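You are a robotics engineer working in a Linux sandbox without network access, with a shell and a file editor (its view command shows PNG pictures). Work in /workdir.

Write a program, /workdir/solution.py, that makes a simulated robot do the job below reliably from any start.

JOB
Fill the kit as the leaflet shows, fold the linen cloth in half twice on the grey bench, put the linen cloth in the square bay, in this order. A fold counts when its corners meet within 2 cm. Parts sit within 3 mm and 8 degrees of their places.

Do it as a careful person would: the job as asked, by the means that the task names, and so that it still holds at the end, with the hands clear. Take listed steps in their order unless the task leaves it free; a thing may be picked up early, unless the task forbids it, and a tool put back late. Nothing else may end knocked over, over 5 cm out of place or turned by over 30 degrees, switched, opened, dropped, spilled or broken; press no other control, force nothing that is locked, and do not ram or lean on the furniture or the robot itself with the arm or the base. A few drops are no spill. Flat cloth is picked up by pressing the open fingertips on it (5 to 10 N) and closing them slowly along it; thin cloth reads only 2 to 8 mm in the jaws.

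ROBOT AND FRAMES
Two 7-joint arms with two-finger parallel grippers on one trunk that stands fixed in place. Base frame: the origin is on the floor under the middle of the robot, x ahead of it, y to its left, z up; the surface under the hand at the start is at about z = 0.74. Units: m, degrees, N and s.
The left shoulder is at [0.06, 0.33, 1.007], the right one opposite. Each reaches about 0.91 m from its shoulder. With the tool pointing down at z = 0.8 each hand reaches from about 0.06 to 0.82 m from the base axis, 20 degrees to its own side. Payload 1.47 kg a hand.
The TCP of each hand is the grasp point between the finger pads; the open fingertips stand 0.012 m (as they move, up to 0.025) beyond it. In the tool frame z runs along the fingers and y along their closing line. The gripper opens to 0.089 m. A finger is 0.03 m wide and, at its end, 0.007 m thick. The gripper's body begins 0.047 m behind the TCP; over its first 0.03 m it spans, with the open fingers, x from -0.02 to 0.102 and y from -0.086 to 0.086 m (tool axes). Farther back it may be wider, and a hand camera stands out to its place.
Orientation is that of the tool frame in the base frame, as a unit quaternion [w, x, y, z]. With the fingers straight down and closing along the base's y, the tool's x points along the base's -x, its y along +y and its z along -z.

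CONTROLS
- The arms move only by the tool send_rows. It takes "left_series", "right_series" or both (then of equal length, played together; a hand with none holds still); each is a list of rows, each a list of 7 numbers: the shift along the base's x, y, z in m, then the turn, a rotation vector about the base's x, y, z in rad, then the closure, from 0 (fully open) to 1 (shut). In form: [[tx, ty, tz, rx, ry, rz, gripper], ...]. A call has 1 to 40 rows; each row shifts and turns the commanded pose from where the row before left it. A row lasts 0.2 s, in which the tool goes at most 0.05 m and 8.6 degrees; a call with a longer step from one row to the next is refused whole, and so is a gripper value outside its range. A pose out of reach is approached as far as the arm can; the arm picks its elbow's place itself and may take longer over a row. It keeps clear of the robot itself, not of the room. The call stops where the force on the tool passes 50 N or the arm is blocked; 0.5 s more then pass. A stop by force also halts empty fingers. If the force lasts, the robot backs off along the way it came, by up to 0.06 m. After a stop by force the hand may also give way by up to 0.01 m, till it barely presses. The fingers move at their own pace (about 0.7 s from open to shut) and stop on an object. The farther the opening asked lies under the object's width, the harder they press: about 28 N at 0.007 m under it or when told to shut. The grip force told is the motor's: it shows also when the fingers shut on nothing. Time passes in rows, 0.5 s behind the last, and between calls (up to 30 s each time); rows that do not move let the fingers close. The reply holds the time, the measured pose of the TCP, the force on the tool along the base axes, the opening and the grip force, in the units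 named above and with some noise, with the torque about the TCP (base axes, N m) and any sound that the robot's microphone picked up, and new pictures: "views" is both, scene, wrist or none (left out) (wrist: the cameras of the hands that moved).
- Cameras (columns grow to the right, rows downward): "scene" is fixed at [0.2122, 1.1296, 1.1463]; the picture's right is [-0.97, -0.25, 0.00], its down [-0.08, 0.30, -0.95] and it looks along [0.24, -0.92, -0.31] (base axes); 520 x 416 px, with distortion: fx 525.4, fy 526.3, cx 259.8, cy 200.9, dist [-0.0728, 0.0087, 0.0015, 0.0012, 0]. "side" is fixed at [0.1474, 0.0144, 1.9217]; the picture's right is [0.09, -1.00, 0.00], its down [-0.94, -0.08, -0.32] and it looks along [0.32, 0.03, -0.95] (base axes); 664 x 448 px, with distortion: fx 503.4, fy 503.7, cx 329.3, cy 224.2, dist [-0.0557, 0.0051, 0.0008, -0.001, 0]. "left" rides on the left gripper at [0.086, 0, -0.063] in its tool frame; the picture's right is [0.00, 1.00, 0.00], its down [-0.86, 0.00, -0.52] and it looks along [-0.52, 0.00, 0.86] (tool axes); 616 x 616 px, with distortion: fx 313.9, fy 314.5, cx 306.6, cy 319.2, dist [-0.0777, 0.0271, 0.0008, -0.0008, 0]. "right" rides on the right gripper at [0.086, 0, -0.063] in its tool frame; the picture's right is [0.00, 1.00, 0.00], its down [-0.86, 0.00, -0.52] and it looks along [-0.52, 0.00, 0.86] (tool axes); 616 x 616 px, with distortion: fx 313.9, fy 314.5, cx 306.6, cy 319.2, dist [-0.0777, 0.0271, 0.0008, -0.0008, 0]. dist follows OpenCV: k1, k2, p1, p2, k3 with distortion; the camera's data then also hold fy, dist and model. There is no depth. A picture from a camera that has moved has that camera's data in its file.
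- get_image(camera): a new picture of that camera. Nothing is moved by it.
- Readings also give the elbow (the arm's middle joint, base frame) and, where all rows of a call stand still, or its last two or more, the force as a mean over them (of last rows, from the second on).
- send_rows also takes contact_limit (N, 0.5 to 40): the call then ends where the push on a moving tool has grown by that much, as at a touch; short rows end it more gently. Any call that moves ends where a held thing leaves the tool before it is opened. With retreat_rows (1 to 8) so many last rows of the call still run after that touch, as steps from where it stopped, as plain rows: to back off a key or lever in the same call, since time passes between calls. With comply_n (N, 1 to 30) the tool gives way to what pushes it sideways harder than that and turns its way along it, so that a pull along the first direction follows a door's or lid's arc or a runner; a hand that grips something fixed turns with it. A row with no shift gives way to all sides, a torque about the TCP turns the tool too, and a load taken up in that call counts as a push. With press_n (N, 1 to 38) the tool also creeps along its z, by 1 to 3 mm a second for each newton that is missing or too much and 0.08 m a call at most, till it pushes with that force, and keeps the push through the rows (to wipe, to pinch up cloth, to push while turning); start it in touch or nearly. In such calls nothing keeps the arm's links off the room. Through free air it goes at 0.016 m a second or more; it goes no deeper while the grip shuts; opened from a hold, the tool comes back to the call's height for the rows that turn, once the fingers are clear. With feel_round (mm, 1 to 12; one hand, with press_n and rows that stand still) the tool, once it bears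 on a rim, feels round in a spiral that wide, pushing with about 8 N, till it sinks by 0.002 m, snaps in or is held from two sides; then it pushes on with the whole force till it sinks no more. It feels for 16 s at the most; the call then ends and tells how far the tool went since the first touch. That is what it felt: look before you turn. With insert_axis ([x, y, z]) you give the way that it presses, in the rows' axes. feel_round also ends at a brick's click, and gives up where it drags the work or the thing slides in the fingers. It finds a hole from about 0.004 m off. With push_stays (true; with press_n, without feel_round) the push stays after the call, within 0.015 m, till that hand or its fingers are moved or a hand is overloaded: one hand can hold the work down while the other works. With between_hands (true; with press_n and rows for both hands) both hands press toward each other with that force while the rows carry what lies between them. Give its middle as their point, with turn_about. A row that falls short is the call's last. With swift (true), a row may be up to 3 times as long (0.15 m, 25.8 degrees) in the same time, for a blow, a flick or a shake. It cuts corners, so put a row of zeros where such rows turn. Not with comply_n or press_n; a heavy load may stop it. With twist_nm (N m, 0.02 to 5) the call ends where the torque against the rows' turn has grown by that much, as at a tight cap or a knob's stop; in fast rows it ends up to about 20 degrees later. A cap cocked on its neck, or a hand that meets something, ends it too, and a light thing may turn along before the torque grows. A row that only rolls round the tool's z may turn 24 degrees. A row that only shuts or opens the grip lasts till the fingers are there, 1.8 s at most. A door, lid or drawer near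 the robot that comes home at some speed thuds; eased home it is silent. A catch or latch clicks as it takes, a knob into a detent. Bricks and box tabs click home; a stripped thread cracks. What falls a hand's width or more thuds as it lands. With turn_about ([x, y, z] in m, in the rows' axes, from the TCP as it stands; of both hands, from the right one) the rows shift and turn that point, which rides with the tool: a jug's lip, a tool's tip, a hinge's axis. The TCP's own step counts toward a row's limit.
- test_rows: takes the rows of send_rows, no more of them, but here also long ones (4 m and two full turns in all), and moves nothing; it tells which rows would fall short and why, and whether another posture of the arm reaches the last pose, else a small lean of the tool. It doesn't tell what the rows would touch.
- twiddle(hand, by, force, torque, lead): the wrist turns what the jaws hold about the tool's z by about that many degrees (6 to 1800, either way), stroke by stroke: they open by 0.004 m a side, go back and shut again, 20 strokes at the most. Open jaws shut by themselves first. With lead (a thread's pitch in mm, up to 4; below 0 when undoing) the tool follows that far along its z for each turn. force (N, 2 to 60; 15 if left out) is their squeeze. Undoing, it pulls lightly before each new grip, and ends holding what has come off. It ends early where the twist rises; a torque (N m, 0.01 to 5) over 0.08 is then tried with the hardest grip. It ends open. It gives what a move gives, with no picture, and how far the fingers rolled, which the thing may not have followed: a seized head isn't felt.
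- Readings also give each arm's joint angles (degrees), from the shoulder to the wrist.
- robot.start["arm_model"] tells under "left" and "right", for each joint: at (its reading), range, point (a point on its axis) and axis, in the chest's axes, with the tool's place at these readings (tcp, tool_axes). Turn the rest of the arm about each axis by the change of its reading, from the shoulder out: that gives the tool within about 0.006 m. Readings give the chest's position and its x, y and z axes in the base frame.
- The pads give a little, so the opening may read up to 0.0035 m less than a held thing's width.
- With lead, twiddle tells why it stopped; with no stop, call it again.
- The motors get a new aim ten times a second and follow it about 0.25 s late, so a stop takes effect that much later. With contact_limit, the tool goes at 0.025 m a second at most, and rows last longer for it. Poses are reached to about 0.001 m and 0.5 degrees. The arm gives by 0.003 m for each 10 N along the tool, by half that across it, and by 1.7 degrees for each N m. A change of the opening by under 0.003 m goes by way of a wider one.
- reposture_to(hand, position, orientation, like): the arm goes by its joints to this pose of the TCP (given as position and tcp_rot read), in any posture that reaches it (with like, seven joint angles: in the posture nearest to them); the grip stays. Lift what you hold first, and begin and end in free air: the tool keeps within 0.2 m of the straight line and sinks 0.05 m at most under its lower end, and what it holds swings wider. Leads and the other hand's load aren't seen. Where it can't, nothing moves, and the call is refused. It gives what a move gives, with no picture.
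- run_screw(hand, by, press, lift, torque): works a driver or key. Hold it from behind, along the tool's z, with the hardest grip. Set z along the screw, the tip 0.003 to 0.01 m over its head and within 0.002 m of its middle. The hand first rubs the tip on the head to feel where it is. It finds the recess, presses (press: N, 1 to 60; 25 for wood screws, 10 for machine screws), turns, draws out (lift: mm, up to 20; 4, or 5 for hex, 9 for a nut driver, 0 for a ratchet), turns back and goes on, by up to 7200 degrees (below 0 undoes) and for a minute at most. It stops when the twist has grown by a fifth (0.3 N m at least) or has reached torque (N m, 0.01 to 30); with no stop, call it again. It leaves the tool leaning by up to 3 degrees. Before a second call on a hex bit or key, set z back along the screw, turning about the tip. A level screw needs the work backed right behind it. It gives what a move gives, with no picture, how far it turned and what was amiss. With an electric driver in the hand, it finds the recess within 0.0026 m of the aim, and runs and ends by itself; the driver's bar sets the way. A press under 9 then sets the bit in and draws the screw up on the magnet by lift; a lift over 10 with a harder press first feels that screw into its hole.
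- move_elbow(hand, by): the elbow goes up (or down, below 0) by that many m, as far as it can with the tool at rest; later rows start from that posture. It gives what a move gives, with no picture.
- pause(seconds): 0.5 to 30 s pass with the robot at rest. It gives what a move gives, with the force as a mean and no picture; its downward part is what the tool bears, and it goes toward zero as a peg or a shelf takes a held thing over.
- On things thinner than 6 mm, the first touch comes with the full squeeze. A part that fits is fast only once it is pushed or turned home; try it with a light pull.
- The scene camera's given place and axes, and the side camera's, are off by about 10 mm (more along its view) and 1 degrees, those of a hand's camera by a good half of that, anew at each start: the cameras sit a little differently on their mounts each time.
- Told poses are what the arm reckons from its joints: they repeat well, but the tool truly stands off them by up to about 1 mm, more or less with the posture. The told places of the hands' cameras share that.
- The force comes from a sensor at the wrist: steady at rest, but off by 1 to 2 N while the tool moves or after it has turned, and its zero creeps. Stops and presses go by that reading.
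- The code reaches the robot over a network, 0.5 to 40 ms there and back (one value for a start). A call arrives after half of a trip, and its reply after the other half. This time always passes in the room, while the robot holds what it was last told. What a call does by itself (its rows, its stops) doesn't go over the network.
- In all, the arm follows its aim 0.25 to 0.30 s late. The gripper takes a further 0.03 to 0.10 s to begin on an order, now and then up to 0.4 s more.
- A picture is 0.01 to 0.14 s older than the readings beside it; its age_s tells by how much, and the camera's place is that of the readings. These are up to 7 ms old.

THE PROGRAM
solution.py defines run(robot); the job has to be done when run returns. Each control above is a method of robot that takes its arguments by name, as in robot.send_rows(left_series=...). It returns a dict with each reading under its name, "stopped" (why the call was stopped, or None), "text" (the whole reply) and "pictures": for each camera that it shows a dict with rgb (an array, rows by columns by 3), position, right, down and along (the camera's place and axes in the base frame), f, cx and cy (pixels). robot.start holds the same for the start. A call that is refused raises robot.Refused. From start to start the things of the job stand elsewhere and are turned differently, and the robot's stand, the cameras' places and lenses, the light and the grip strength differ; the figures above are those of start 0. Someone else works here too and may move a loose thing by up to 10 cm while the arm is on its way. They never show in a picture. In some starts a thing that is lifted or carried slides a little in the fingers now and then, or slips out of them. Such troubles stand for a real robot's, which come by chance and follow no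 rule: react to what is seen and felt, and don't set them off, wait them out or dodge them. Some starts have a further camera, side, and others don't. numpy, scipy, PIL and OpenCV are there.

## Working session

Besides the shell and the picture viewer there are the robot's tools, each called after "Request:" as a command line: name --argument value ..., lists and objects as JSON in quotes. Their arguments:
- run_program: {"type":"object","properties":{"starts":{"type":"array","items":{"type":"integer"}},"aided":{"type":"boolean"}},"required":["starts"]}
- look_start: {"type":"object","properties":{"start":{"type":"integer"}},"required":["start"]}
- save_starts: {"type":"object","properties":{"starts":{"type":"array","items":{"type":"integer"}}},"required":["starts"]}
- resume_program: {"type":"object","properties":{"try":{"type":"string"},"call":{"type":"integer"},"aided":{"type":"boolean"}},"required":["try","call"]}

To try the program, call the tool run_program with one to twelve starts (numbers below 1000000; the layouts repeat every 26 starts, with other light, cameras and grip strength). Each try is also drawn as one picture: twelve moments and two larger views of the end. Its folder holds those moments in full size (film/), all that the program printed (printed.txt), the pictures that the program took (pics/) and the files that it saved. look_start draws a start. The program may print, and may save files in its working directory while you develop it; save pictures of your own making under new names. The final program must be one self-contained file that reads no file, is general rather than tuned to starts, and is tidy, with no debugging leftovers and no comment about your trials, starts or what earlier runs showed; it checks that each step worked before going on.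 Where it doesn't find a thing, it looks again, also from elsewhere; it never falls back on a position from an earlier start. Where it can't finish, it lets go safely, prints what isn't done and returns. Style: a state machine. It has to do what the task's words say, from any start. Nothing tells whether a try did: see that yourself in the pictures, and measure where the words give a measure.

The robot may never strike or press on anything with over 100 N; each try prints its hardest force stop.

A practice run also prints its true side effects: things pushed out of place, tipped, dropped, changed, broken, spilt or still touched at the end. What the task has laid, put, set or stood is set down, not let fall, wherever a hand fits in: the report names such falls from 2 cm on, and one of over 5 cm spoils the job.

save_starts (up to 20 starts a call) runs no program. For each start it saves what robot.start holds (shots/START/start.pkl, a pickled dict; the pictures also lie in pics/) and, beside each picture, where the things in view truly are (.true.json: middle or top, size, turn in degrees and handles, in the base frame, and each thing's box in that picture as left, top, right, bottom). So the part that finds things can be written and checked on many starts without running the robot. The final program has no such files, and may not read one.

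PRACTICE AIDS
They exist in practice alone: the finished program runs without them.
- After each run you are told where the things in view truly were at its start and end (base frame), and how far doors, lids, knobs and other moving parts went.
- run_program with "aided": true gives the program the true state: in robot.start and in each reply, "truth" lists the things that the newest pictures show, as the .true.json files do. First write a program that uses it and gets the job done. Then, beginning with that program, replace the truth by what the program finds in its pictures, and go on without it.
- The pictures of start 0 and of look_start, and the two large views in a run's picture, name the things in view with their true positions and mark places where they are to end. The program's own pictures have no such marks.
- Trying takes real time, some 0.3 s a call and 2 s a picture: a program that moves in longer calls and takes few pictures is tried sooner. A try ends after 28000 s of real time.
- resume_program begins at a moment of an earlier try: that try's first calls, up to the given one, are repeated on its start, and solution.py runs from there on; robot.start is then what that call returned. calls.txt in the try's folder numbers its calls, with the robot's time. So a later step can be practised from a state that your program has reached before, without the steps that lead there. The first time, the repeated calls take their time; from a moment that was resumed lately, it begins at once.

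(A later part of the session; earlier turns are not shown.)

Request:
run_program --starts '[0,3,4,7,8,10,11,12,15,17,19,20]' --aided true

```text
start 0: the program ran to its end; ended at 711 s after 292 calls; force stops 0; side effects: none; picture: runs/104_start0/film.png
truly, at the start (base frame, m): green gel jar middle [0.432, 0.355, 0.766], turned -100.0 degrees; blue gel jar middle [0.445, 0.298, 0.766], turned 0.0 degrees; pink gel jar middle [0.364, 0.533, 0.754], turned -78.0 degrees; purple gel jar middle [0.515, 0.377, 0.766], turned 95.0 degrees; beige gel jar middle [0.505, 0.295, 0.766], turned 107.0 degrees; ring mould middle [0.427, 0.523, 0.751], turned 147.0 degrees; mixing beaker middle [0.626, 0.405, 0.772], turned 27.0 degrees; gloss bottle middle [0.385, 0.438, 0.791], turned 125.0 degrees; yellow tint bottle middle [0.377, 0.35, 0.787], turned -49.0 degrees; red tint bottle middle [0.666, 0.339, 0.787], turned 37.0 degrees; small resin bottle middle [0.588, 0.497, 0.787], turned 167.0 degrees; linen cloth middle [0.571, -0.324, 0.76], its own corners [[0.644, -0.424, 0.741], [0.592, -0.345, 0.741], [0.525, -0.253, 0.741], [0.463, -0.361, 0.741]], 25% lying open; grey bench top [0.735, 0.205, 0.74], turned -90.0 degrees; square bay top [0.512, -0.006, 0.757], turned -90.0 degrees; class kit middle [0.512, 0.077, 0.762], turned -90.0 degrees; kit board middle [0.63, 0.175, 0.75], turned -90.0 degrees
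truly, at the end (base frame, m): green gel jar middle [0.432, 0.355, 0.766], turned -100.0 degrees; blue gel jar middle [0.445, 0.298, 0.766], turned 0.0 degrees; pink gel jar middle [0.364, 0.533, 0.754], turned -78.0 degrees; purple gel jar middle [0.515, 0.377, 0.766], turned 95.0 degrees; beige gel jar middle [0.505, 0.295, 0.766], turned 107.0 degrees; ring mould middle [0.427, 0.523, 0.751], turned 147.0 degrees; mixing beaker middle [0.626, 0.405, 0.772], turned 27.0 degrees; gloss bottle middle [0.385, 0.438, 0.791], turned 125.0 degrees; yellow tint bottle middle [0.377, 0.35, 0.787], turned -49.0 degrees; red tint bottle middle [0.666, 0.339, 0.787], turned 37.0 degrees; small resin bottle middle [0.588, 0.497, 0.787], turned 167.0 degrees; linen cloth middle [0.489, -0.207, 0.748], its own corners [[0.428, -0.339, 0.741], [0.427, -0.334, 0.747], [0.426, -0.082, 0.779], [0.423, -0.083, 0.779]], 48% lying open; grey bench top [0.735, 0.205, 0.74], turned -90.0 degrees; square bay top [0.512, -0.006, 0.757], turned -90.0 degrees

start 3: the program ran to its end; ended at 615 s after 272 calls; force stops 0; side effects: none; picture: runs/104_start3/film.png
truly, at the start (base frame, m): green gel jar middle [0.311, 0.324, 0.766], turned 144.0 degrees; blue gel jar middle [0.331, 0.238, 0.766], turned 96.0 degrees; pink gel jar middle [0.483, 0.316, 0.766], turned 51.0 degrees; purple gel jar middle [0.407, 0.348, 0.766], turned -18.0 degrees; beige gel jar middle [0.496, 0.244, 0.766], turned -16.0 degrees; ring mould middle [0.39, 0.219, 0.763], turned 73.0 degrees; mixing beaker middle [0.34, 0.441, 0.76], turned 170.0 degrees; gloss bottle middle [0.407, 0.296, 0.791], turned -18.0 degrees; yellow tint bottle middle [0.413, 0.409, 0.775], turned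 42.0 degrees; red tint bottle middle [0.297, 0.393, 0.775], turned 83.0 degrees; small resin bottle middle [0.535, 0.36, 0.799], turned -96.0 degrees; linen cloth middle [0.425, -0.382, 0.754], its own corners [[0.455, -0.489, 0.741], [0.435, -0.408, 0.741], [0.387, -0.292, 0.741], [0.324, -0.336, 0.741]], 25% lying open; grey bench top [0.635, 0.105, 0.74], turned -90.0 degrees; square bay top [0.412, -0.106, 0.757], turned -90.0 degrees; class kit middle [0.412, -0.023, 0.762], turned -90.0 degrees; kit board middle [0.53, 0.075, 0.75], turned -90.0 degrees
truly, at the end (base frame, m): green gel jar middle [0.311, 0.324, 0.766], turned 144.0 degrees; blue gel jar middle [0.331, 0.238, 0.766], turned 96.0 degrees; pink gel jar middle [0.483, 0.316, 0.766], turned 51.0 degrees; purple gel jar middle [0.407, 0.348, 0.766], turned -18.0 degrees; beige gel jar middle [0.496, 0.244, 0.766], turned -16.0 degrees; ring mould middle [0.39, 0.219, 0.763], turned 73.0 degrees; mixing beaker middle [0.34, 0.441, 0.76], turned 170.0 degrees; gloss bottle middle [0.407, 0.296, 0.791], turned -18.0 degrees; yellow tint bottle middle [0.413, 0.409, 0.775], turned 42.0 degrees; red tint bottle middle [0.297, 0.393, 0.775], turned 83.0 degrees; small resin bottle middle [0.535, 0.36, 0.799], turned -96.0 degrees; linen cloth middle [0.4, -0.373, 0.745], its own corners [[0.342, -0.438, 0.741], [0.353, -0.417, 0.75], [0.348, -0.45, 0.741], [0.339, -0.428, 0.761]], 27% lying open; grey bench top [0.635, 0.105, 0.74], turned -90.0 degrees; square bay top [0.412, -0.106, 0.757], turned -90.0 degrees; folded green t-shirt middle [0.399, 0.757, 0.771], turned -89.0 degrees; folded green t-shirt middle [0.408, 0.762, 0.75], turned -91.0 degrees

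start 4: the program ran to its end; ended at 578 s after 270 calls; force stops 0; side effects: none; picture: runs/104_start4/film.png
truly, at the start (base frame, m): green gel jar middle [0.488, 0.495, 0.754], turned 161.0 degrees; blue gel jar middle [0.367, 0.322, 0.766], turned -136.0 degrees; pink gel jar middle [0.597, 0.496, 0.754], turned -155.0 degrees; purple gel jar middle [0.435, 0.438, 0.766], turned 123.0 degrees; beige gel jar middle [0.462, 0.369, 0.766], turned 162.0 degrees; ring mould middle [0.627, 0.311, 0.763], turned -138.0 degrees; mixing beaker middle [0.666, 0.437, 0.772], turned 3.0 degrees; gloss bottle middle [0.54, 0.433, 0.791], turned 71.0 degrees; yellow tint bottle middle [0.346, 0.399, 0.775], turned 170.0 degrees; red tint bottle middle [0.529, 0.314, 0.787], turned -19.0 degrees; small resin bottle middle [0.418, 0.503, 0.787], turned 74.0 degrees; linen cloth middle [0.631, -0.282, 0.755], its own corners [[0.645, -0.398, 0.741], [0.637, -0.297, 0.741], [0.605, -0.2, 0.741], [0.535, -0.225, 0.741]], 25% lying open; grey bench top [0.735, 0.205, 0.74], turned -90.0 degrees; square bay top [0.512, -0.006, 0.757], turned -90.0 degrees; kit board middle [0.63, 0.175, 0.75], turned -90.0 degrees; class kit middle [0.512, 0.077, 0.762], turned -90.0 degrees
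truly, at the end (base frame, m): green gel jar middle [0.488, 0.495, 0.754], turned 161.0 degrees; blue gel jar middle [0.367, 0.322, 0.766], turned -136.0 degrees; pink gel jar middle [0.597, 0.496, 0.754], turned -155.0 degrees; purple gel jar middle [0.435, 0.438, 0.766], turned 123.0 degrees; beige gel jar middle [0.462, 0.369, 0.766], turned 162.0 degrees; ring mould middle [0.627, 0.311, 0.763], turned -138.0 degrees; mixing beaker middle [0.666, 0.437, 0.772], turned 3.0 degrees; gloss bottle middle [0.54, 0.433, 0.791], turned 71.0 degrees; yellow tint bottle middle [0.346, 0.399, 0.775], turned 170.0 degrees; red tint bottle middle [0.529, 0.314, 0.787], turned -19.0 degrees; small resin bottle middle [0.418, 0.503, 0.787], turned 74.0 degrees; linen cloth middle [0.58, -0.288, 0.745], its own corners [[0.524, -0.263, 0.741], [0.765, -0.28, 0.748], [0.524, -0.297, 0.741], [0.397, -0.295, 0.741]], 62% lying open; grey bench top [0.735, 0.205, 0.74], turned -90.0 degrees; square bay top [0.512, -0.006, 0.757], turned -90.0 degrees

start 7: the program ran to its end; ended at 258 s after 152 calls; force stops 0; side effects: linen is still touched; picture: runs/104_start7/film.png
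truly, at the start (base frame, m): green gel jar middle [0.638, 0.493, 0.766], turned -38.0 degrees; blue gel jar middle [0.619, 0.349, 0.766], turned 19.0 degrees; pink gel jar middle [0.567, 0.575, 0.754], turned -60.0 degrees; purple gel jar middle [0.703, 0.513, 0.766], turned 9.0 degrees; beige gel jar middle [0.375, 0.542, 0.754], turned 75.0 degrees; ring mould middle [0.411, 0.357, 0.763], turned 176.0 degrees; mixing beaker middle [0.45, 0.562, 0.76], turned 41.0 degrees; gloss bottle middle [0.665, 0.382, 0.791], turned 178.0 degrees; yellow tint bottle middle [0.389, 0.455, 0.787], turned -142.0 degrees; red tint bottle middle [0.465, 0.504, 0.787], turned -158.0 degrees; small resin bottle middle [0.535, 0.403, 0.799], turned 87.0 degrees; linen cloth middle [0.563, -0.261, 0.757], its own corners [[0.647, -0.337, 0.741], [0.584, -0.268, 0.741], [0.506, -0.172, 0.741], [0.447, -0.308, 0.742]], 29% lying open; grey bench top [0.735, 0.255, 0.74], turned -90.0 degrees; square bay top [0.512, 0.044, 0.757], turned -90.0 degrees; class kit middle [0.512, 0.127, 0.762], turned -90.0 degrees; folded green t-shirt middle [0.499, 0.907, 0.771], turned -89.0 degrees
truly, at the end (base frame, m): green gel jar middle [0.638, 0.493, 0.766], turned -38.0 degrees; blue gel jar middle [0.619, 0.349, 0.766], turned 19.0 degrees; pink gel jar middle [0.567, 0.575, 0.754], turned -60.0 degrees; purple gel jar middle [0.703, 0.513, 0.766], turned 9.0 degrees; beige gel jar middle [0.375, 0.542, 0.754], turned 75.0 degrees; ring mould middle [0.411, 0.357, 0.763], turned 176.0 degrees; mixing beaker middle [0.45, 0.562, 0.76], turned 41.0 degrees; gloss bottle middle [0.665, 0.382, 0.791], turned 178.0 degrees; yellow tint bottle middle [0.389, 0.455, 0.787], turned -142.0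 degrees; red tint bottle middle [0.465, 0.504, 0.787], turned -158.0 degrees; small resin bottle middle [0.535, 0.403, 0.799], turned 87.0 degrees; linen cloth middle [0.353, 0.468, 0.893], its own corners [[0.344, 0.414, 0.814], [0.294, 0.474, 0.732], [0.373, 0.448, 0.824], [0.386, 0.49, 0.999]], 16% lying open; square bay top [0.512, 0.044, 0.757], turned -90.0 degrees; class kit middle [0.512, 0.127, 0.762], turned -90.0 degrees

start 8: the program ran to its end; ended at 369 s after 180 calls; force stops 0; side effects: none; picture: runs/104_start8/film.png
truly, at the start (base frame, m): green gel jar middle [0.415, 0.438, 0.754], turned 124.0 degrees; blue gel jar middle [0.535, 0.465, 0.754], turned 21.0 degrees; pink gel jar middle [0.389, 0.245, 0.766], turned -123.0 degrees; purple gel jar middle [0.34, 0.453, 0.754], turned -27.0 degrees; beige gel jar middle [0.629, 0.389, 0.766], turned 25.0 degrees; ring mould middle [0.364, 0.323, 0.763], turned 8.0 degrees; mixing beaker middle [0.451, 0.29, 0.772], turned 114.0 degrees; gloss bottle middle [0.585, 0.248, 0.791], turned -119.0 degrees; yellow tint bottle middle [0.502, 0.296, 0.787], turned -86.0 degrees; red tint bottle middle [0.527, 0.39, 0.787], turned 23.0 degrees; small resin bottle middle [0.542, 0.33, 0.799], turned -177.0 degrees; linen cloth middle [0.46, -0.315, 0.755], its own corners [[0.544, -0.381, 0.741], [0.479, -0.322, 0.741], [0.365, -0.267, 0.741], [0.356, -0.371, 0.741]], 28% lying open; grey bench top [0.685, 0.155, 0.74], turned -90.0 degrees; square bay top [0.462, -0.056, 0.757], turned -90.0 degrees; class kit middle [0.462, 0.027, 0.762], turned -90.0 degrees; kit board middle [0.58, 0.125, 0.75], turned -90.0 degrees
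truly, at the end (base frame, m): green gel jar middle [0.415, 0.438, 0.754], turned 124.0 degrees; blue gel jar middle [0.535, 0.465, 0.754], turned 21.0 degrees; pink gel jar middle [0.389, 0.245, 0.766], turned -123.0 degrees; purple gel jar middle [0.34, 0.453, 0.754], turned -27.0 degrees; beige gel jar middle [0.629, 0.389, 0.766], turned 25.0 degrees; ring mould middle [0.364, 0.323, 0.763], turned 8.0 degrees; mixing beaker middle [0.451, 0.29, 0.772], turned 114.0 degrees; gloss bottle middle [0.585, 0.248, 0.791], turned -119.0 degrees; yellow tint bottle middle [0.502, 0.296, 0.787], turned -86.0 degrees; red tint bottle middle [0.527, 0.39, 0.787], turned 23.0 degrees; small resin bottle middle [0.542, 0.33, 0.799], turned -177.0 degrees; linen cloth middle [0.46, -0.061, 0.763], its own corners [[0.401, -0.146, 0.776], [0.394, -0.124, 0.759], [0.396, -0.11, 0.761], [0.394, -0.072, 0.76]], 27% lying open; grey bench top [0.685, 0.155, 0.74], turned -90.0 degrees; square bay top [0.462, -0.056, 0.757], turned -90.0 degrees; class kit middle [0.462, 0.027, 0.762], turned -90.0 degrees; kit board middle [0.58, 0.125, 0.75], turned -90.0 degrees

start 10: the program ran to its end; ended at 258 s after 116 calls; force stops 0; side effects: none; picture: runs/104_start10/film.png
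truly, at the start (base frame, m): green gel jar middle [0.51, 0.381, 0.766], turned 127.0 degrees; blue gel jar middle [0.328, 0.38, 0.766], turned -11.0 degrees; pink gel jar middle [0.598, 0.288, 0.766], turned -94.0 degrees; purple gel jar middle [0.63, 0.459, 0.766], turned 35.0 degrees; beige gel jar middle [0.415, 0.506, 0.754], turned 174.0 degrees; ring mould middle [0.394, 0.335, 0.763], turned 87.0 degrees; mixing beaker middle [0.555, 0.514, 0.76], turned -22.0 degrees; gloss bottle middle [0.611, 0.373, 0.791], turned 178.0 degrees; yellow tint bottle middle [0.303, 0.493, 0.775], turned -74.0 degrees; red tint bottle middle [0.512, 0.439, 0.787], turned 88.0 degrees; small resin bottle middle [0.448, 0.435, 0.799], turned -159.0 degrees; linen cloth middle [0.488, -0.354, 0.756], its own corners [[0.546, -0.428, 0.741], [0.504, -0.348, 0.741], [0.423, -0.279, 0.741], [0.374, -0.37, 0.742]], 26% lying open; grey bench top [0.685, 0.205, 0.74], turned -90.0 degrees; square bay top [0.462, -0.006, 0.757], turned -90.0 degrees; class kit middle [0.462, 0.077, 0.762], turned -90.0 degrees; folded green t-shirt middle [0.449, 0.857, 0.771], turned -89.0 degrees
truly, at the end (base frame, m): green gel jar middle [0.51, 0.381, 0.766], turned 127.0 degrees; blue gel jar middle [0.328, 0.38, 0.766], turned -11.0 degrees; pink gel jar middle [0.598, 0.288, 0.766], turned -94.0 degrees; purple gel jar middle [0.63, 0.459, 0.766], turned 35.0 degrees; beige gel jar middle [0.415, 0.506, 0.754], turned 174.0 degrees; ring mould middle [0.394, 0.335, 0.763], turned 87.0 degrees; mixing beaker middle [0.555, 0.514, 0.76], turned -22.0 degrees; gloss bottle middle [0.611, 0.373, 0.791], turned 178.0 degrees; yellow tint bottle middle [0.303, 0.493, 0.775], turned -74.0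 degrees; red tint bottle middle [0.512, 0.439, 0.787], turned 88.0 degrees; small resin bottle middle [0.448, 0.435, 0.799], turned -159.0 degrees; linen cloth middle [0.462, -0.008, 0.762], its own corners [[0.4, -0.081, 0.76], [0.404, -0.073, 0.76], [0.413, -0.082, 0.759], [0.409, -0.064, 0.768]], 24% lying open; grey bench top [0.685, 0.205, 0.74], turned -90.0 degrees; square bay top [0.462, -0.006, 0.757], turned -90.0 degrees; class kit middle [0.462, 0.077, 0.762], turned -90.0 degrees; kit board middle [0.58, 0.175, 0.75], turned -90.0 degrees

start 11: the program ran to its end; ended at 603 s after 276 calls; force stops 0; side effects: none; picture: runs/104_start11/film.png
truly, at the start (base frame, m): green gel jar middle [0.58, 0.537, 0.754], turned 94.0 degrees; blue gel jar middle [0.595, 0.446, 0.766], turned 179.0 degrees; pink gel jar middle [0.39, 0.429, 0.766], turned -44.0 degrees; purple gel jar middle [0.479, 0.292, 0.766], turned -175.0 degrees; beige gel jar middle [0.349, 0.235, 0.76], turned 9.0 degrees; ring mould middle [0.412, 0.515, 0.751], turned 104.0 degrees; mixing beaker middle [0.72, 0.426, 0.772], turned -88.0 degrees; gloss bottle middle [0.558, 0.289, 0.791], turned -106.0 degrees; yellow tint bottle middle [0.591, 0.363, 0.787], turned 20.0 degrees; red tint bottle middle [0.472, 0.343, 0.787], turned 118.0 degrees; small resin bottle middle [0.527, 0.454, 0.799], turned 102.0 degrees; linen cloth middle [0.525, -0.306, 0.76], its own corners [[0.609, -0.394, 0.741], [0.548, -0.317, 0.741], [0.476, -0.241, 0.741], [0.417, -0.346, 0.741]], 24% lying open; grey bench top [0.735, 0.205, 0.74], turned -90.0 degrees; square bay top [0.512, -0.006, 0.757], turned -90.0 degrees; class kit middle [0.512, 0.077, 0.762], turned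 -90.0 degrees; folded green t-shirt middle [0.499, 0.857, 0.771], turned -89.0 degrees
truly, at the end (base frame, m): green gel jar middle [0.58, 0.537, 0.754], turned 94.0 degrees; blue gel jar middle [0.595, 0.446, 0.766], turned 179.0 degrees; pink gel jar middle [0.39, 0.429, 0.766], turned -44.0 degrees; purple gel jar middle [0.479, 0.292, 0.766], turned -175.0 degrees; beige gel jar middle [0.349, 0.235, 0.76], turned 9.0 degrees; ring mould middle [0.412, 0.515, 0.751], turned 104.0 degrees; mixing beaker middle [0.72, 0.426, 0.772], turned -88.0 degrees; gloss bottle middle [0.558, 0.289, 0.791], turned -106.0 degrees; yellow tint bottle middle [0.591, 0.363, 0.787], turned 20.0 degrees; red tint bottle middle [0.472, 0.343, 0.787], turned 118.0 degrees; small resin bottle middle [0.527, 0.454, 0.799], turned 102.0 degrees; linen cloth middle [0.491, -0.207, 0.748], its own corners [[0.435, -0.349, 0.749], [0.426, -0.334, 0.741], [0.443, -0.074, 0.774], [0.419, -0.102, 0.786]], 50% lying open; grey bench top [0.735, 0.205, 0.74], turned -90.0 degrees; square bay top [0.512, -0.006, 0.757], turned -90.0 degrees

start 12: the program ran to its end; ended at 659 s after 280 calls; force stops 0; side effects: none; picture: runs/104_start12/film.png
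truly, at the start (base frame, m): green gel jar middle [0.352, 0.586, 0.754], turned -76.0 degrees; blue gel jar middle [0.418, 0.545, 0.754], turned -21.0 degrees; pink gel jar middle [0.565, 0.361, 0.766], turned -106.0 degrees; purple gel jar middle [0.513, 0.475, 0.766], turned -46.0 degrees; beige gel jar middle [0.3, 0.512, 0.76], turned 10.0 degrees; ring mould middle [0.469, 0.345, 0.763], turned -86.0 degrees; mixing beaker middle [0.421, 0.436, 0.772], turned 59.0 degrees; gloss bottle middle [0.35, 0.359, 0.791], turned 64.0 degrees; yellow tint bottle middle [0.612, 0.478, 0.787], turned 55.0 degrees; red tint bottle middle [0.639, 0.569, 0.751], turned 175.0 degrees; small resin bottle middle [0.537, 0.574, 0.787], turned 170.0 degrees; linen cloth middle [0.513, -0.274, 0.754], its own corners [[0.564, -0.354, 0.741], [0.525, -0.271, 0.74], [0.44, -0.202, 0.743], [0.396, -0.287, 0.741]], 27% lying open; grey bench top [0.685, 0.255, 0.74], turned -90.0 degrees; square bay top [0.462, 0.044, 0.757], turned -90.0 degrees; class kit middle [0.462, 0.127, 0.762], turned -90.0 degrees; kit board middle [0.58, 0.225, 0.75], turned -90.0 degrees
truly, at the end (base frame, m): green gel jar middle [0.352, 0.586, 0.754], turned -76.0 degrees; blue gel jar middle [0.418, 0.545, 0.754], turned -21.0 degrees; pink gel jar middle [0.565, 0.361, 0.766], turned -106.0 degrees; purple gel jar middle [0.513, 0.475, 0.766], turned -46.0 degrees; beige gel jar middle [0.3, 0.512, 0.76], turned 10.0 degrees; ring mould middle [0.469, 0.345, 0.763], turned -86.0 degrees; mixing beaker middle [0.421, 0.436, 0.772], turned 59.0 degrees; gloss bottle middle [0.35, 0.359, 0.791], turned 64.0 degrees; yellow tint bottle middle [0.612, 0.478, 0.787], turned 55.0 degrees; red tint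 bottle middle [0.639, 0.569, 0.751], turned 175.0 degrees; small resin bottle middle [0.537, 0.574, 0.787], turned 170.0 degrees; linen cloth middle [0.542, -0.213, 0.748], its own corners [[0.582, -0.106, 0.779], [0.421, -0.183, 0.741], [0.587, -0.358, 0.746], [0.437, -0.223, 0.749]], 41% lying open; grey bench top [0.685, 0.255, 0.74], turned -90.0 degrees; square bay top [0.462, 0.044, 0.757], turned -90.0 degrees

start 15: the program ran to its end; ended at 579 s after 264 calls; force stops 0; side effects: none; picture: runs/104_start15/film.png
truly, at the start (base frame, m): green gel jar middle [0.457, 0.369, 0.766], turned 36.0 degrees; blue gel jar middle [0.266, 0.376, 0.766], turned -168.0 degrees; pink gel jar middle [0.268, 0.298, 0.766], turned 46.0 degrees; purple gel jar middle [0.442, 0.492, 0.754], turned -120.0 degrees; beige gel jar middle [0.5, 0.291, 0.766], turned -173.0 degrees; ring mould middle [0.37, 0.331, 0.763], turned 134.0 degrees; mixing beaker middle [0.273, 0.52, 0.76], turned 79.0 degrees; gloss bottle middle [0.561, 0.404, 0.791], turned 178.0 degrees; yellow tint bottle middle [0.373, 0.394, 0.787], turned -156.0 degrees; red tint bottle middle [0.537, 0.35, 0.787], turned 104.0 degrees; small resin bottle middle [0.373, 0.534, 0.787], turned -148.0 degrees; linen cloth middle [0.49, -0.328, 0.759], its own corners [[0.599, -0.369, 0.741], [0.516, -0.328, 0.741], [0.429, -0.272, 0.741], [0.405, -0.408, 0.741]], 24% lying open; grey bench top [0.635, 0.205, 0.74], turned -90.0 degrees; square bay top [0.412, -0.006, 0.757], turned -90.0 degrees; class kit middle [0.412, 0.077, 0.762], turned -90.0 degrees; kit board middle [0.53, 0.175, 0.75], turned -90.0 degrees
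truly, at the end (base frame, m): green gel jar middle [0.457, 0.369, 0.766], turned 36.0 degrees; blue gel jar middle [0.266, 0.376, 0.766], turned -168.0 degrees; pink gel jar middle [0.268, 0.298, 0.766], turned 46.0 degrees; purple gel jar middle [0.442, 0.492, 0.754], turned -120.0 degrees; beige gel jar middle [0.5, 0.291, 0.766], turned -173.0 degrees; ring mould middle [0.37, 0.331, 0.763], turned 134.0 degrees; mixing beaker middle [0.273, 0.52, 0.76], turned 79.0 degrees; gloss bottle middle [0.561, 0.404, 0.791], turned 178.0 degrees; yellow tint bottle middle [0.373, 0.394, 0.787], turned -156.0 degrees; red tint bottle middle [0.537, 0.35, 0.787], turned 104.0 degrees; small resin bottle middle [0.373, 0.534, 0.787], turned -148.0 degrees; linen cloth middle [0.484, -0.298, 0.743], its own corners [[0.428, -0.152, 0.741], [0.432, -0.163, 0.753], [0.419, -0.433, 0.743], [0.411, -0.42, 0.741]], 49% lying open; grey bench top [0.635, 0.205, 0.74], turned -90.0 degrees; square bay top [0.412, -0.006, 0.757], turned -90.0 degrees; green t-shirt middle [0.659, 0.641, 0.775], its own corners (two of the hem, then the upper outer ends) [[0.579, 0.646, 0.742], [0.656, 0.665, 0.742], [0.676, 0.542, 0.741], [0.599, 0.713, 0.743]], the middle of its top edge [0.752, 0.589, 0.742], 18% lying open

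start 17: the program ran to its end; ended at 633 s after 277 calls; force stops 0; side effects: none; picture: runs/104_start17/film.png
truly, at the start (base frame, m): green gel jar middle [0.443, 0.581, 0.754], turned -90.0 degrees; blue gel jar middle [0.551, 0.427, 0.766], turned -108.0 degrees; pink gel jar middle [0.429, 0.441, 0.766], turned 88.0 degrees; purple gel jar middle [0.668, 0.34, 0.766], turned 169.0 degrees; beige gel jar middle [0.761, 0.518, 0.766], turned 49.0 degrees; ring mould middle [0.432, 0.502, 0.763], turned 59.0 degrees; mixing beaker middle [0.572, 0.555, 0.757], turned -178.0 degrees; gloss bottle middle [0.553, 0.352, 0.791], turned -72.0 degrees; yellow tint bottle middle [0.501, 0.554, 0.775], turned -23.0 degrees; red tint bottle middle [0.715, 0.399, 0.787], turned 1.0 degrees; small resin bottle middle [0.599, 0.348, 0.799], turned 15.0 degrees; linen cloth middle [0.546, -0.232, 0.757], its own corners [[0.595, -0.332, 0.741], [0.562, -0.252, 0.741], [0.511, -0.146, 0.741], [0.434, -0.201, 0.741]], 25% lying open; grey bench top [0.785, 0.255, 0.74], turned -90.0 degrees; square bay top [0.562, 0.044, 0.757], turned -90.0 degrees; class kit middle [0.562, 0.127, 0.762], turned -90.0 degrees; kit board middle [0.68, 0.225, 0.75], turned -90.0 degrees
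truly, at the end (base frame, m): green gel jar middle [0.443, 0.581, 0.754], turned -90.0 degrees; blue gel jar middle [0.551, 0.427, 0.766], turned -108.0 degrees; pink gel jar middle [0.429, 0.441, 0.766], turned 88.0 degrees; purple gel jar middle [0.668, 0.34, 0.766], turned 169.0 degrees; beige gel jar middle [0.761, 0.518, 0.766], turned 49.0 degrees; ring mould middle [0.432, 0.502, 0.763], turned 59.0 degrees; mixing beaker middle [0.572, 0.555, 0.757], turned -178.0 degrees; gloss bottle middle [0.553, 0.352, 0.791], turned -72.0 degrees; yellow tint bottle middle [0.501, 0.554, 0.775], turned -23.0 degrees; red tint bottle middle [0.715, 0.399, 0.787], turned 1.0 degrees; small resin bottle middle [0.599, 0.348, 0.799], turned 15.0 degrees; linen cloth middle [0.567, -0.221, 0.742], its own corners [[0.44, -0.076, 0.748], [0.696, -0.098, 0.753], [0.684, -0.362, 0.753], [0.429, -0.35, 0.752]], 96% lying open; grey bench top [0.785, 0.255, 0.74], turned -90.0 degrees; square bay top [0.562, 0.044, 0.757], turned -90.0 degrees

start 19: the program ran to its end; ended at 447 s after 202 calls; force stops 0; side effects: none; picture: runs/104_start19/film.png
truly, at the start (base frame, m): green gel jar middle [0.402, 0.555, 0.754], turned 152.0 degrees; blue gel jar middle [0.528, 0.492, 0.766], turned 110.0 degrees; pink gel jar middle [0.611, 0.482, 0.766], turned 110.0 degrees; purple gel jar middle [0.323, 0.558, 0.754], turned -89.0 degrees; beige gel jar middle [0.559, 0.363, 0.766], turned -114.0 degrees; ring mould middle [0.426, 0.355, 0.763], turned -90.0 degrees; mixing beaker middle [0.495, 0.589, 0.76], turned -149.0 degrees; gloss bottle middle [0.663, 0.535, 0.779], turned -26.0 degrees; yellow tint bottle middle [0.487, 0.426, 0.787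], turned 61.0 degrees; red tint bottle middle [0.351, 0.485, 0.787], turned 43.0 degrees; small resin bottle middle [0.463, 0.491, 0.799], turned 134.0 degrees; linen cloth middle [0.459, -0.204, 0.756], its own corners [[0.546, -0.279, 0.741], [0.48, -0.217, 0.741], [0.375, -0.135, 0.741], [0.344, -0.221, 0.742]], 28% lying open; grey bench top [0.685, 0.255, 0.74], turned -90.0 degrees; square bay top [0.462, 0.044, 0.757], turned -90.0 degrees; class kit middle [0.462, 0.127, 0.762], turned -90.0 degrees; kit board middle [0.58, 0.225, 0.75], turned -90.0 degrees
truly, at the end (base frame, m): green gel jar middle [0.402, 0.555, 0.754], turned 152.0 degrees; blue gel jar middle [0.528, 0.492, 0.766], turned 110.0 degrees; pink gel jar middle [0.611, 0.482, 0.766], turned 110.0 degrees; purple gel jar middle [0.323, 0.558, 0.754], turned -89.0 degrees; beige gel jar middle [0.559, 0.363, 0.766], turned -114.0 degrees; ring mould middle [0.426, 0.355, 0.763], turned -90.0 degrees; mixing beaker middle [0.495, 0.589, 0.76], turned -149.0 degrees; gloss bottle middle [0.663, 0.535, 0.779], turned -26.0 degrees; yellow tint bottle middle [0.487, 0.426, 0.787], turned 61.0 degrees; red tint bottle middle [0.351, 0.485, 0.787], turned 43.0 degrees; small resin bottle middle [0.463, 0.491, 0.799], turned 134.0 degrees; linen cloth middle [0.462, 0.03, 0.761], its own corners [[0.396, -0.044, 0.763], [0.397, -0.041, 0.764], [0.404, -0.029, 0.764], [0.4, -0.016, 0.77]], 26% lying open; grey bench top [0.685, 0.255, 0.74], turned -90.0 degrees; square bay top [0.462, 0.044, 0.757], turned -90.0 degrees; class kit middle [0.462, 0.127, 0.762], turned -90.0 degrees; kit board middle [0.58, 0.225, 0.75], turned -90.0 degrees

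start 20: the program ran to its end; ended at 350 s after 168 calls; force stops 0; side effects: none; picture: runs/104_start20/film.png
truly, at the start (base frame, m): green gel jar middle [0.672, 0.328, 0.766], turned -170.0 degrees; blue gel jar middle [0.75, 0.467, 0.766], turned 137.0 degrees; pink gel jar middle [0.525, 0.335, 0.766], turned -100.0 degrees; purple gel jar middle [0.399, 0.236, 0.76], turned -97.0 degrees; beige gel jar middle [0.662, 0.504, 0.754], turned -92.0 degrees; ring mould middle [0.519, 0.455, 0.763], turned 24.0 degrees; mixing beaker middle [0.54, 0.516, 0.76], turned 86.0 degrees; gloss bottle middle [0.605, 0.498, 0.779], turned -93.0 degrees; yellow tint bottle middle [0.422, 0.393, 0.787], turned 67.0 degrees; red tint bottle middle [0.555, 0.393, 0.787], turned 137.0 degrees; small resin bottle middle [0.616, 0.298, 0.799], turned 125.0 degrees; linen cloth middle [0.539, -0.259, 0.757], its own corners [[0.555, -0.372, 0.741], [0.56, -0.269, 0.741], [0.524, -0.175, 0.741], [0.425, -0.219, 0.741]], 27% lying open; grey bench top [0.785, 0.205, 0.74], turned -90.0 degrees; square bay top [0.562, -0.006, 0.757], turned -90.0 degrees; class kit middle [0.562, 0.077, 0.762], turned -90.0 degrees; folded green t-shirt middle [0.549, 0.857, 0.771], turned -89.0 degrees
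truly, at the end (base frame, m): green gel jar middle [0.672, 0.328, 0.766], turned -170.0 degrees; blue gel jar middle [0.75, 0.467, 0.766], turned 137.0 degrees; pink gel jar middle [0.525, 0.335, 0.766], turned -100.0 degrees; purple gel jar middle [0.399, 0.236, 0.76], turned -97.0 degrees; beige gel jar middle [0.662, 0.504, 0.754], turned -92.0 degrees; ring mould middle [0.519, 0.455, 0.763], turned 24.0 degrees; mixing beaker middle [0.54, 0.516, 0.76], turned 86.0 degrees; gloss bottle middle [0.605, 0.498, 0.779], turned -93.0 degrees; yellow tint bottle middle [0.422, 0.393, 0.787], turned 67.0 degrees; red tint bottle middle [0.555, 0.393, 0.787], turned 137.0 degrees; small resin bottle middle [0.616, 0.298, 0.799], turned 125.0 degrees; linen cloth middle [0.559, -0.007, 0.762], its own corners [[0.495, -0.083, 0.761], [0.498, -0.076, 0.761], [0.5, -0.066, 0.773], [0.499, -0.053, 0.773]], 25% lying open; grey bench top [0.785, 0.205, 0.74], turned -90.0 degrees; square bay top [0.562, -0.006, 0.757], turned -90.0 degrees; class kit middle [0.562, 0.077, 0.762], turned -90.0 degrees; kit board middle [0.68, 0.175, 0.75], turned -90.0 degrees
```

```bash
cd /workdir; W=130 ./st 104
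```

```text
== 104_start0
  a0.22 209x130 f0.59
36 open_cloth
   try c3:20 c0:25 
   c2.7 b180 jaw 2.0 2.0
OPEN_CLOTH: the cloth is taut between the hands
81 recover_cloth
  a0.38 131x261 f0.81 STRIP 23 al 1 bk 24 01 al 15 bk -48 z 14,0,0,18
120 open_cloth
   try c3:39 c0:40 
   c1.4 b180 jaw 2.5 3.2
OPEN_CLOTH: the cloth is taut between the hands
167 recover_cloth
  a0.35 123x263 f0.79
202 open_cloth
   try c2:26 c1:31 
   c1.4 b180 jaw 2.5 2.0
  a0.69 193x275 f0.94
274 open_cloth
274 drape_cloth
   c0.0 b180 jaw 2.0
  a0.59 279x182 f0.85
330 open_cloth
   try c2:66 c3:22 
   c1.4 b180 jaw 2.5 9.2
OPEN_CLOTH: the cloth is taut between the hands
  a0.36 170x198 f0.78
390 open_cloth
   try c3:42 c0:22 
OPEN_CLOTH: the cloth has moved
RECOVER_CLOTH: move refused: it found no way there; nothing moved
  a0.36 170x198 f0.78
436 open_cloth
   try c3:42 c0:22 
   c8.2 b-168 jaw 2.7 2.0
OPEN_CLOTH: the cloth is taut between the hands
  a0.37 141x242 f0.79
513 open_cloth
513 drape_cloth
   c0.0 b180 jaw 2.0
  a0.66 282x191 f0.89
562 open_cloth
   try c3:23 c0:26 
   c1.4 b180 jaw 2.0 2.0
  a0.97 262x276 f0.98 skew 4 true -3 err 16,4,5,18
638 fold_once
   c0.0 b180 jaw 2.0 2.0
708 give_up
Not done: the yellow tint bottle in its pocket, the small resin bottle in its pocket, the red tint bottle in its pocket, the blue 
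END 711
== 104_start3
  a0.15 83x212 f0.61
33 open_cloth
   try c3:19 c0:25 
   c1.1 b-180 jaw 2.1 2.4
  a0.96 264x279 f0.95 skew 1 true 11 err 10,6,3,16
111 fold_once
   c0.2 b-180 jaw 2.1 2.1
  a0.43 142x239 f0.93 STRIP 01 al -7 bk 3 23 al 6 bk 0 z 2,3,40,38
187 fold_twice
   bite 2.1 at -19,-170 dir -89 len 250
  a0.26 140x140 f0.95 PACKET S15 b 3,-3,5,-6 s 5,0,-4,-2 z 2,2,8,12
226 stow_cloth
STOW_CLOTH: the fingers do not hold all layers
241 recover_cloth
  a0.20 132x142 f0.78 PACKET S19 b 6,-2,4,-8 s 6,1,-3,-4 z 3,3,10,11
256 open_cloth
   try c3:97 c3:13 
   c4.5 b-180 jaw 3.8 4.9
OPEN_CLOTH: the cloth is taut between the hands
289 recover_cloth
  a0.23 134x141 f0.89 PACKET S28 b 14,-5,1,-9 s 6,0,-2,-4 z 10,9,22,23
317 open_cloth
   try c3:97 c3:144 
   c5.3 b-180 jaw 3.8 3.2
OPEN_CLOTH: the cloth is taut between the hands
  a0.23 160x146 f0.73 PACKET S78 b -10,-10,16,4 s -40,-9,12,37 z 8,2,0,-1
379 open_cloth
379 drape_cloth
   c0.0 b-180 jaw 1.8
  a0.44 342x157 f0.60
433 open_cloth
   try c3:22 c2:24 
   c1.4 b-180 jaw 1.8 1.8
  a0.95 268x281 f0.92 skew 3 true 30 err 17,38,17,16
506 fold_once
   c0.3 b-180 jaw 5.9 2.1
  a0.43 143x247 f0.89 STRIP 12 al 36 bk -8 03 al -8 bk -8 z 54,17,0,39
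580 fold_twice
   bite 2.1 at -22,-170 dir -88 len 255
613 give_up
Not done: the yellow tint bottle in its pocket, the small resin bottle in its pocket, the red tint bottle in its pocket, the blue 
END 615
== 104_start4
  a0.24 118x204 f0.73
34 open_cloth
   try c3:21 c0:25 
   c1.4 b180 jaw 2.2 2.5
  a0.96 268x275 f0.94 skew 1 true 13 err 17,10,2,16
110 fold_once
   c0.0 b180 jaw 2.2 2.2
  a0.42 142x234 f0.92 STRIP 01 al -6 bk 0 23 al 8 bk -1 z 7,6,32,31
181 fold_twice
   bite 2.2 at -27,-170 dir -88 len 244
  a0.26 140x141 f0.95 PACKET S17 b 2,-4,8,-6 s 4,2,-4,-2 z 7,6,4,13
219 stow_cloth
STOW_CLOTH: the fingers do not hold all layers
235 recover_cloth
  a0.20 135x138 f0.78 PACKET S19 b 3,-3,8,-9 s 5,2,-5,-2 z 6,5,3,12
250 open_cloth
   try c3:101 c3:134 
  ! 270.6 ['stopped in row 14 (right hand): the held thing left the tool; the commanded pose is now the measured one']
OPEN_CLOTH: stopped in row 14 (right hand): the held thing left the tool; the commanded pose is now the measured one
271 recover_cloth
  a0.22 138x143 f0.81 PACKET S23 b 8,2,4,-14 s 3,2,-4,-1 z 6,5,4,10
292 open_cloth
   try c3:96 c3:16 
   c3.1 b180 jaw 3.6 5.0
OPEN_CLOTH: the cloth is taut between the hands
  a0.24 142x138 f0.89 PACKET S36 b 16,0,3,-19 s -3,1,2,0 z 8,6,8,14
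352 open_cloth
352 drape_cloth
   c0.0 b180 jaw 2.2
  a0.48 279x138 f0.91
401 open_cloth
   try c0:16 c3:23 
   c1.4 b180 jaw 3.2 1.4
  a0.58 209x281 f0.72
468 open_cloth
   try c0:59 c3:23 
   c2.5 b180 jaw 2.2 9.7
OPEN_CLOTH: the cloth is taut between the hands
  a0.56 190x269 f0.79
530 open_cloth
530 drape_cloth
   c0.0 b180 jaw 2.5
576 give_up
Not done: the yellow tint bottle in its pocket, the small resin bottle in its pocket, the red tint bottle in its pocket, the blue 
END 578
== 104_start7
  a0.28 226x150 f0.60
34 open_cloth
   try c3:22 c0:21 
   c2.0 b-180 jaw 2.1 2.1
OPEN_CLOTH: the cloth is taut between the hands
73 recover_cloth
  a0.38 167x254 f0.66 STRIP 23 al -22 bk 77 01 al 12 bk -109 z 11,0,0,0
111 open_cloth
   try c3:22 c0:22 
   c0.7 b-180 jaw 2.1 2.1
FIND_CLOTH: the cloth does not show
FIND_CLOTH: the cloth does not show
FIND_CLOTH: the cloth does not show
FIND_CLOTH: the cloth does not show
FIND_CLOTH: the cloth does not show
FIND_CLOTH: the cloth does not show
FIND_CLOTH: the cloth does not show
FIND_CLOTH: the cloth does not show
255 give_up
Not done: the yellow tint bottle in its pocket, the small resin bottle in its pocket, the red tint bottle in its pocket, the blue 
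END 258
== 104_start8
  a0.26 214x150 f0.60
35 open_cloth
   try c3:21 c0:19 
   c2.4 b-180 jaw 2.4 2.0
  a1.00 280x277 f0.94 skew 16 true 35 err 9,5,3,31
113 square_cloth
  a0.98 271x275 f0.95 skew -8 true 21 err 7,4,6,35
150 square_cloth
  a1.00 274x277 f0.96 skew 5 true 28 err 9,2,4,33
184 fold_once
   c0.0 b-180 jaw 2.0 2.4
  a0.44 145x241 f0.92 STRIP 01 al -3 bk 2 23 al 8 bk 6 z 0,1,44,40
267 fold_twice
   bite 2.0 at -16,-170 dir -90 len 252
  a0.25 138x139 f0.96 PACKET S21 b 5,2,5,-12 s 1,0,1,-2 z 0,1,1,12
304 stow_cloth
STOW_CLOTH: the fingers do not hold all layers
319 recover_cloth
  a0.27 150x142 f0.91 PACKET S52 b 17,14,3,-34 s 0,-2,0,2 z 0,1,4,10
333 stow_cloth
   jaw 9.7 z0.79
  bay False 128x159 f0.41 -76,-95 52,64 FINAL S76 b 27,6,-2,-31 s 20,9,-2,-27 z 19,2,4,3 at -67,-58
END 369
== 104_start10
  a0.26 181x151 f0.68
36 open_cloth
   try c3:21 c0:22 
   c1.4 b-180 jaw 9.5 2.0
  a1.00 277x273 f0.96 skew 2 true 22 err 7,6,3,18
108 fold_once
   c0.0 b-180 jaw 2.0 2.0
  a0.43 144x242 f0.90 STRIP 01 al -9 bk 3 23 al 6 bk 3 z 5,4,38,29
179 fold_twice
   bite 2.0 at -24,-170 dir -87 len 249
  a0.26 140x143 f0.95 PACKET S19 b 3,-6,9,-6 s 6,3,-6,-3 z 3,3,0,11
219 stow_cloth
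   jaw 4.1 z0.79
  bay False 198x159 f0.68 -118,-95 80,64 FINAL S21 b 0,-3,10,-6 s 9,0,0,-10 z 3,3,2,11 at -55,-70
END 258
== 104_start11
  a0.20 233x122 f0.52
35 open_cloth
   try c3:22 c0:26 
   c2.3 b-180 jaw 2.7 2.1
OPEN_CLOTH: the cloth is taut between the hands
79 recover_cloth
  a0.37 130x264 f0.79
118 open_cloth
   try c3:34 c1:46 
   c1.4 b-180 jaw 2.1 4.0
  a0.78 241x274 f0.86
191 open_cloth
   try c3:7 c0:24 
   c1.4 b-180 jaw 2.7 3.2
  a0.81 239x282 f0.88
259 open_cloth
259 drape_cloth
   c0.3 b-180 jaw 0.8
   jaw 0.8 z0.77
DRAPE_CLOTH: the cloth is not in the fingers
275 recover_cloth
  a0.83 251x279 f0.87
290 open_cloth
   try c2:23 c1:24 
  ! 312.2 ['stopped in row 15 (right hand): the held thing left the tool; the commanded pose is now the measured one']
OPEN_CLOTH: stopped in row 15 (right hand): the held thing left the tool; the commanded pose is now the measured one
  a0.82 254x276 f0.85
331 open_cloth
   try c3:7 c0:24 
   c1.4 b-180 jaw 2.3 2.7
  a0.84 242x285 f0.89
397 open_cloth
   try c2:26 c1:24 
   c1.4 b-180 jaw 2.3 2.3
  a0.99 275x276 f0.95 skew 15 true 8 err 12,15,20,13
459 square_cloth
  a0.97 272x277 f0.94 skew -11 true -7 err 9,15,18,14
494 square_cloth
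  a1.00 273x279 f0.96 skew 10 true 4 err 10,15,18,14
529 fold_once
   c0.0 b-180 jaw 2.1 2.1
601 give_up
Not done: the yellow tint bottle in its pocket, the small resin bottle in its pocket, the red tint bottle in its pocket, the blue 
END 603
== 104_start12
  a0.26 181x152 f0.68
35 open_cloth
   try c3:20 c0:23 
   c1.1 b180 jaw 2.4 0.0
   jaw 2.4 0.0 z0.77
OPEN_CLOTH: the cloth is not in the fingers
60 recover_cloth
  a0.24 177x144 f0.70
80 open_cloth
   try c3:19 c0:24 
   c1.2 b180 jaw 2.4 2.0
OPEN_CLOTH: the cloth is taut between the hands
121 recover_cloth
  a0.44 154x244 f0.85 STRIP 23 al 33 bk 70 01 al 6 bk -72 z 1,0,0,0
154 open_cloth
154 drape_cloth
   c0.0 b180 jaw 2.4
  a0.69 275x262 f0.69
211 open_cloth
211 drape_cloth
   c0.0 b180 jaw 2.0
  a0.51 358x169 f0.61
268 open_cloth
   try c3:42 c0:38 
   c0.8 b180 jaw 3.2 2.4
  a0.76 263x279 f0.75
336 open_cloth
   try c3:23 c0:22 
   c0.6 b180 jaw 8.4 2.0
OPEN_CLOTH: the cloth is taut between the hands
  a0.39 121x275 f0.84 STRIP 01 al -13 bk 61 23 al 31 bk -97 z 20,0,0,0
418 open_cloth
   try c2:21 c1:15 
   c0.2 b180 jaw 2.4 2.4
  a0.87 237x278 f0.96
489 open_cloth
489 drape_cloth
   c0.0 b180 jaw 1.6
  a0.31 319x129 f0.54
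540 open_cloth
   try c3:45 c0:42 
   c1.0 b180 jaw 2.4 2.8
OPEN_CLOTH: the cloth is taut between the hands
  a0.37 277x165 f0.60
602 open_cloth
   try c0:34 c2:24 
   c1.1 b180 jaw 3.6 10.8
657 give_up
Not done: the yellow tint bottle in its pocket, the small resin bottle in its pocket, the red tint bottle in its pocket, the blue 
END 659
== 104_start15
  a0.21 228x125 f0.53
35 open_cloth
   try c3:21 c0:23 
   c4.9 b180 jaw 2.0 2.0
  a0.83 258x285 f0.82
116 open_cloth
   try c3:43 c0:26 
   c0.2 b180 jaw 7.2 2.0
  a0.84 261x276 f0.85
178 open_cloth
   try c2:29 c1:23 
   c0.4 b180 jaw 2.4 2.0
  a1.00 276x276 f0.96 skew 8 true 2 err 7,14,30,9
237 square_cloth
  a1.00 277x278 f0.94 skew -7 true -2 err 8,14,11,10
272 square_cloth
  a1.01 276x278 f0.96 skew 2 true 4 err 8,14,11,9
308 fold_once
   c0.0 b180 jaw 2.0 2.0
  a0.44 145x240 f0.92 STRIP 01 al 0 bk -3 23 al 4 bk -1 z 9,0,45,43
384 fold_twice
   bite 2.0 at -19,-170 dir -89 len 251
  a0.26 140x142 f0.97 PACKET S10 b 4,4,-5,-3 s 1,1,-1,-1 z 3,0,5,4
423 stow_cloth
STOW_CLOTH: the fingers do not hold all layers
439 recover_cloth
  a0.22 136x142 f0.84 PACKET S14 b 5,5,-7,-4 s 1,2,-2,-1 z 5,0,6,5
455 open_cloth
455 drape_cloth
   c0.0 b180 jaw 2.0
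  a0.49 278x140 f0.92
503 open_cloth
   try c1:120 c3:34 
   c0.6 b180 jaw 4.4 2.8
577 give_up
Not done: the yellow tint bottle in its pocket, the small resin bottle in its pocket, the red tint bottle in its pocket, the blue 
END 579
== 104_start17
SIGHT_RIGHT: the kit does not show
  a0.21 212x110 f0.66
40 open_cloth
   try c3:23 c0:24 
   c1.5 b-180 jaw 1.6 2.0
OPEN_CLOTH: the cloth is taut between the hands
77 recover_cloth
  a0.44 141x274 f0.83 STRIP 23 al 8 bk 31 01 al 10 bk -19 z 6,0,0,25
115 open_cloth
115 drape_cloth
   c2.1 b-180 jaw 4.4
  a0.68 221x278 f0.80
174 open_cloth
   try c3:26 c0:25 
   c1.7 b-180 jaw 2.0 2.0
  a0.96 262x275 f0.97 skew -5 true 2 err 13,8,4,13
240 fold_once
   c0.0 b-180 jaw 2.0 2.0
  a0.44 144x246 f0.90 STRIP 01 al -5 bk 2 23 al -2 bk 1 z 0,6,33,33
313 fold_twice
   bite 2.0 at -30,-170 dir -86 len 251
  a0.26 140x143 f0.95 PACKET S16 b 5,1,-1,-4 s 2,0,-1,0 z 0,6,7,13
351 stow_cloth
STOW_CLOTH: the fingers do not hold all layers
366 recover_cloth
  a0.24 137x140 f0.91 PACKET S18 b 6,3,-3,-5 s 2,0,-1,-1 z 0,6,8,14
381 open_cloth
381 drape_cloth
   c2.1 b-180 jaw 2.0
  a0.51 284x139 f0.94
436 open_cloth
   try c1:108 c3:117 
   c2.6 b-168 jaw 6.8 6.4
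  a0.51 147x281 f0.90 STRIP 23 al -2 bk 27 01 al -2 bk -31 z 12,0,6,8
508 open_cloth
   try c0:101 c3:87 
   c1.5 b-180 jaw 2.4 4.4
  a0.53 147x277 f0.94 STRIP 23 al -1 bk 36 01 al 2 bk -38 z 11,0,6,8
577 open_cloth
   try c1:25 c2:24 
   c1.9 b-180 jaw 2.0 2.0
630 give_up
Not done: the yellow tint bottle in its pocket, the small resin bottle in its pocket, the red tint bottle in its pocket, the blue 
END 633
== 104_start19
  a0.26 208x158 f0.59
44 open_cloth
   try c3:18 c0:29 
   c1.1 b180 jaw 2.0 1.6
OPEN_CLOTH: the cloth is taut between the hands
85 recover_cloth
  a0.43 134x268 f0.88 STRIP 23 al -12 bk 13 01 al 22 bk -2 z 0,0,0,13
125 open_cloth
   try c2:51 c0:22 
   c0.2 b180 jaw 10.4 8.0
  a0.67 199x273 f0.90
185 open_cloth
   try c3:19 c0:25 
   c0.2 b180 jaw 2.0 2.0
  a1.01 278x275 f0.96 skew 2 true 2 err 17,3,7,17
249 fold_once
   c0.0 b180 jaw 2.0 2.0
  a0.44 142x244 f0.92 STRIP 01 al -7 bk 0 23 al -1 bk -3 z 2,6,43,39
330 fold_twice
   bite 2.0 at -32,-170 dir -87 len 251
  a0.26 140x145 f0.95 PACKET S18 b 5,-1,0,-4 s 5,5,-7,-3 z 0,1,2,12
369 stow_cloth
STOW_CLOTH: the fingers do not hold all layers
387 recover_cloth
  a0.26 139x143 f0.94 PACKET S27 b 10,5,-1,-14 s 3,3,-5,-1 z 0,2,5,12
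406 stow_cloth
   jaw 6.0 z0.79
  bay False 169x149 f0.71 -95,-95 74,54 FINAL S29 b 6,4,1,-11 s 10,8,-6,-12 z 6,7,7,13 at -61,-78
END 446
== 104_start20
  a0.25 119x209 f0.74
46 open_cloth
   try c3:21 c0:26 
   c2.3 b-168 jaw 1.9 2.8
  a0.99 276x275 f0.95 skew 12 true 17 err 3,7,1,18
128 square_cloth
  a1.01 276x275 f0.97 skew -3 true 9 err 2,7,3,21
165 fold_once
   c0.3 b180 jaw 1.9 1.9
  a0.43 141x238 f0.94 STRIP 01 al -6 bk 4 23 al 1 bk -2 z 5,5,33,32
241 fold_twice
   bite 1.9 at -21,-170 dir -90 len 249
  a0.26 139x142 f0.96 PACKET S17 b 6,0,-1,-5 s 6,2,-4,-3 z 4,4,15,15
278 stow_cloth
STOW_CLOTH: the fingers do not hold all layers
295 recover_cloth
  a0.25 141x141 f0.92 PACKET S23 b 8,2,0,-10 s 5,2,-3,-3 z 4,4,15,16
315 stow_cloth
   jaw 4.3 z0.79
  bay False 142x151 f0.68 -72,-79 71,72 FINAL S33 b 7,5,-1,-11 s 12,5,-4,-12 z 4,4,16,16 at -62,-66
END 350
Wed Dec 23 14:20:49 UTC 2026
```

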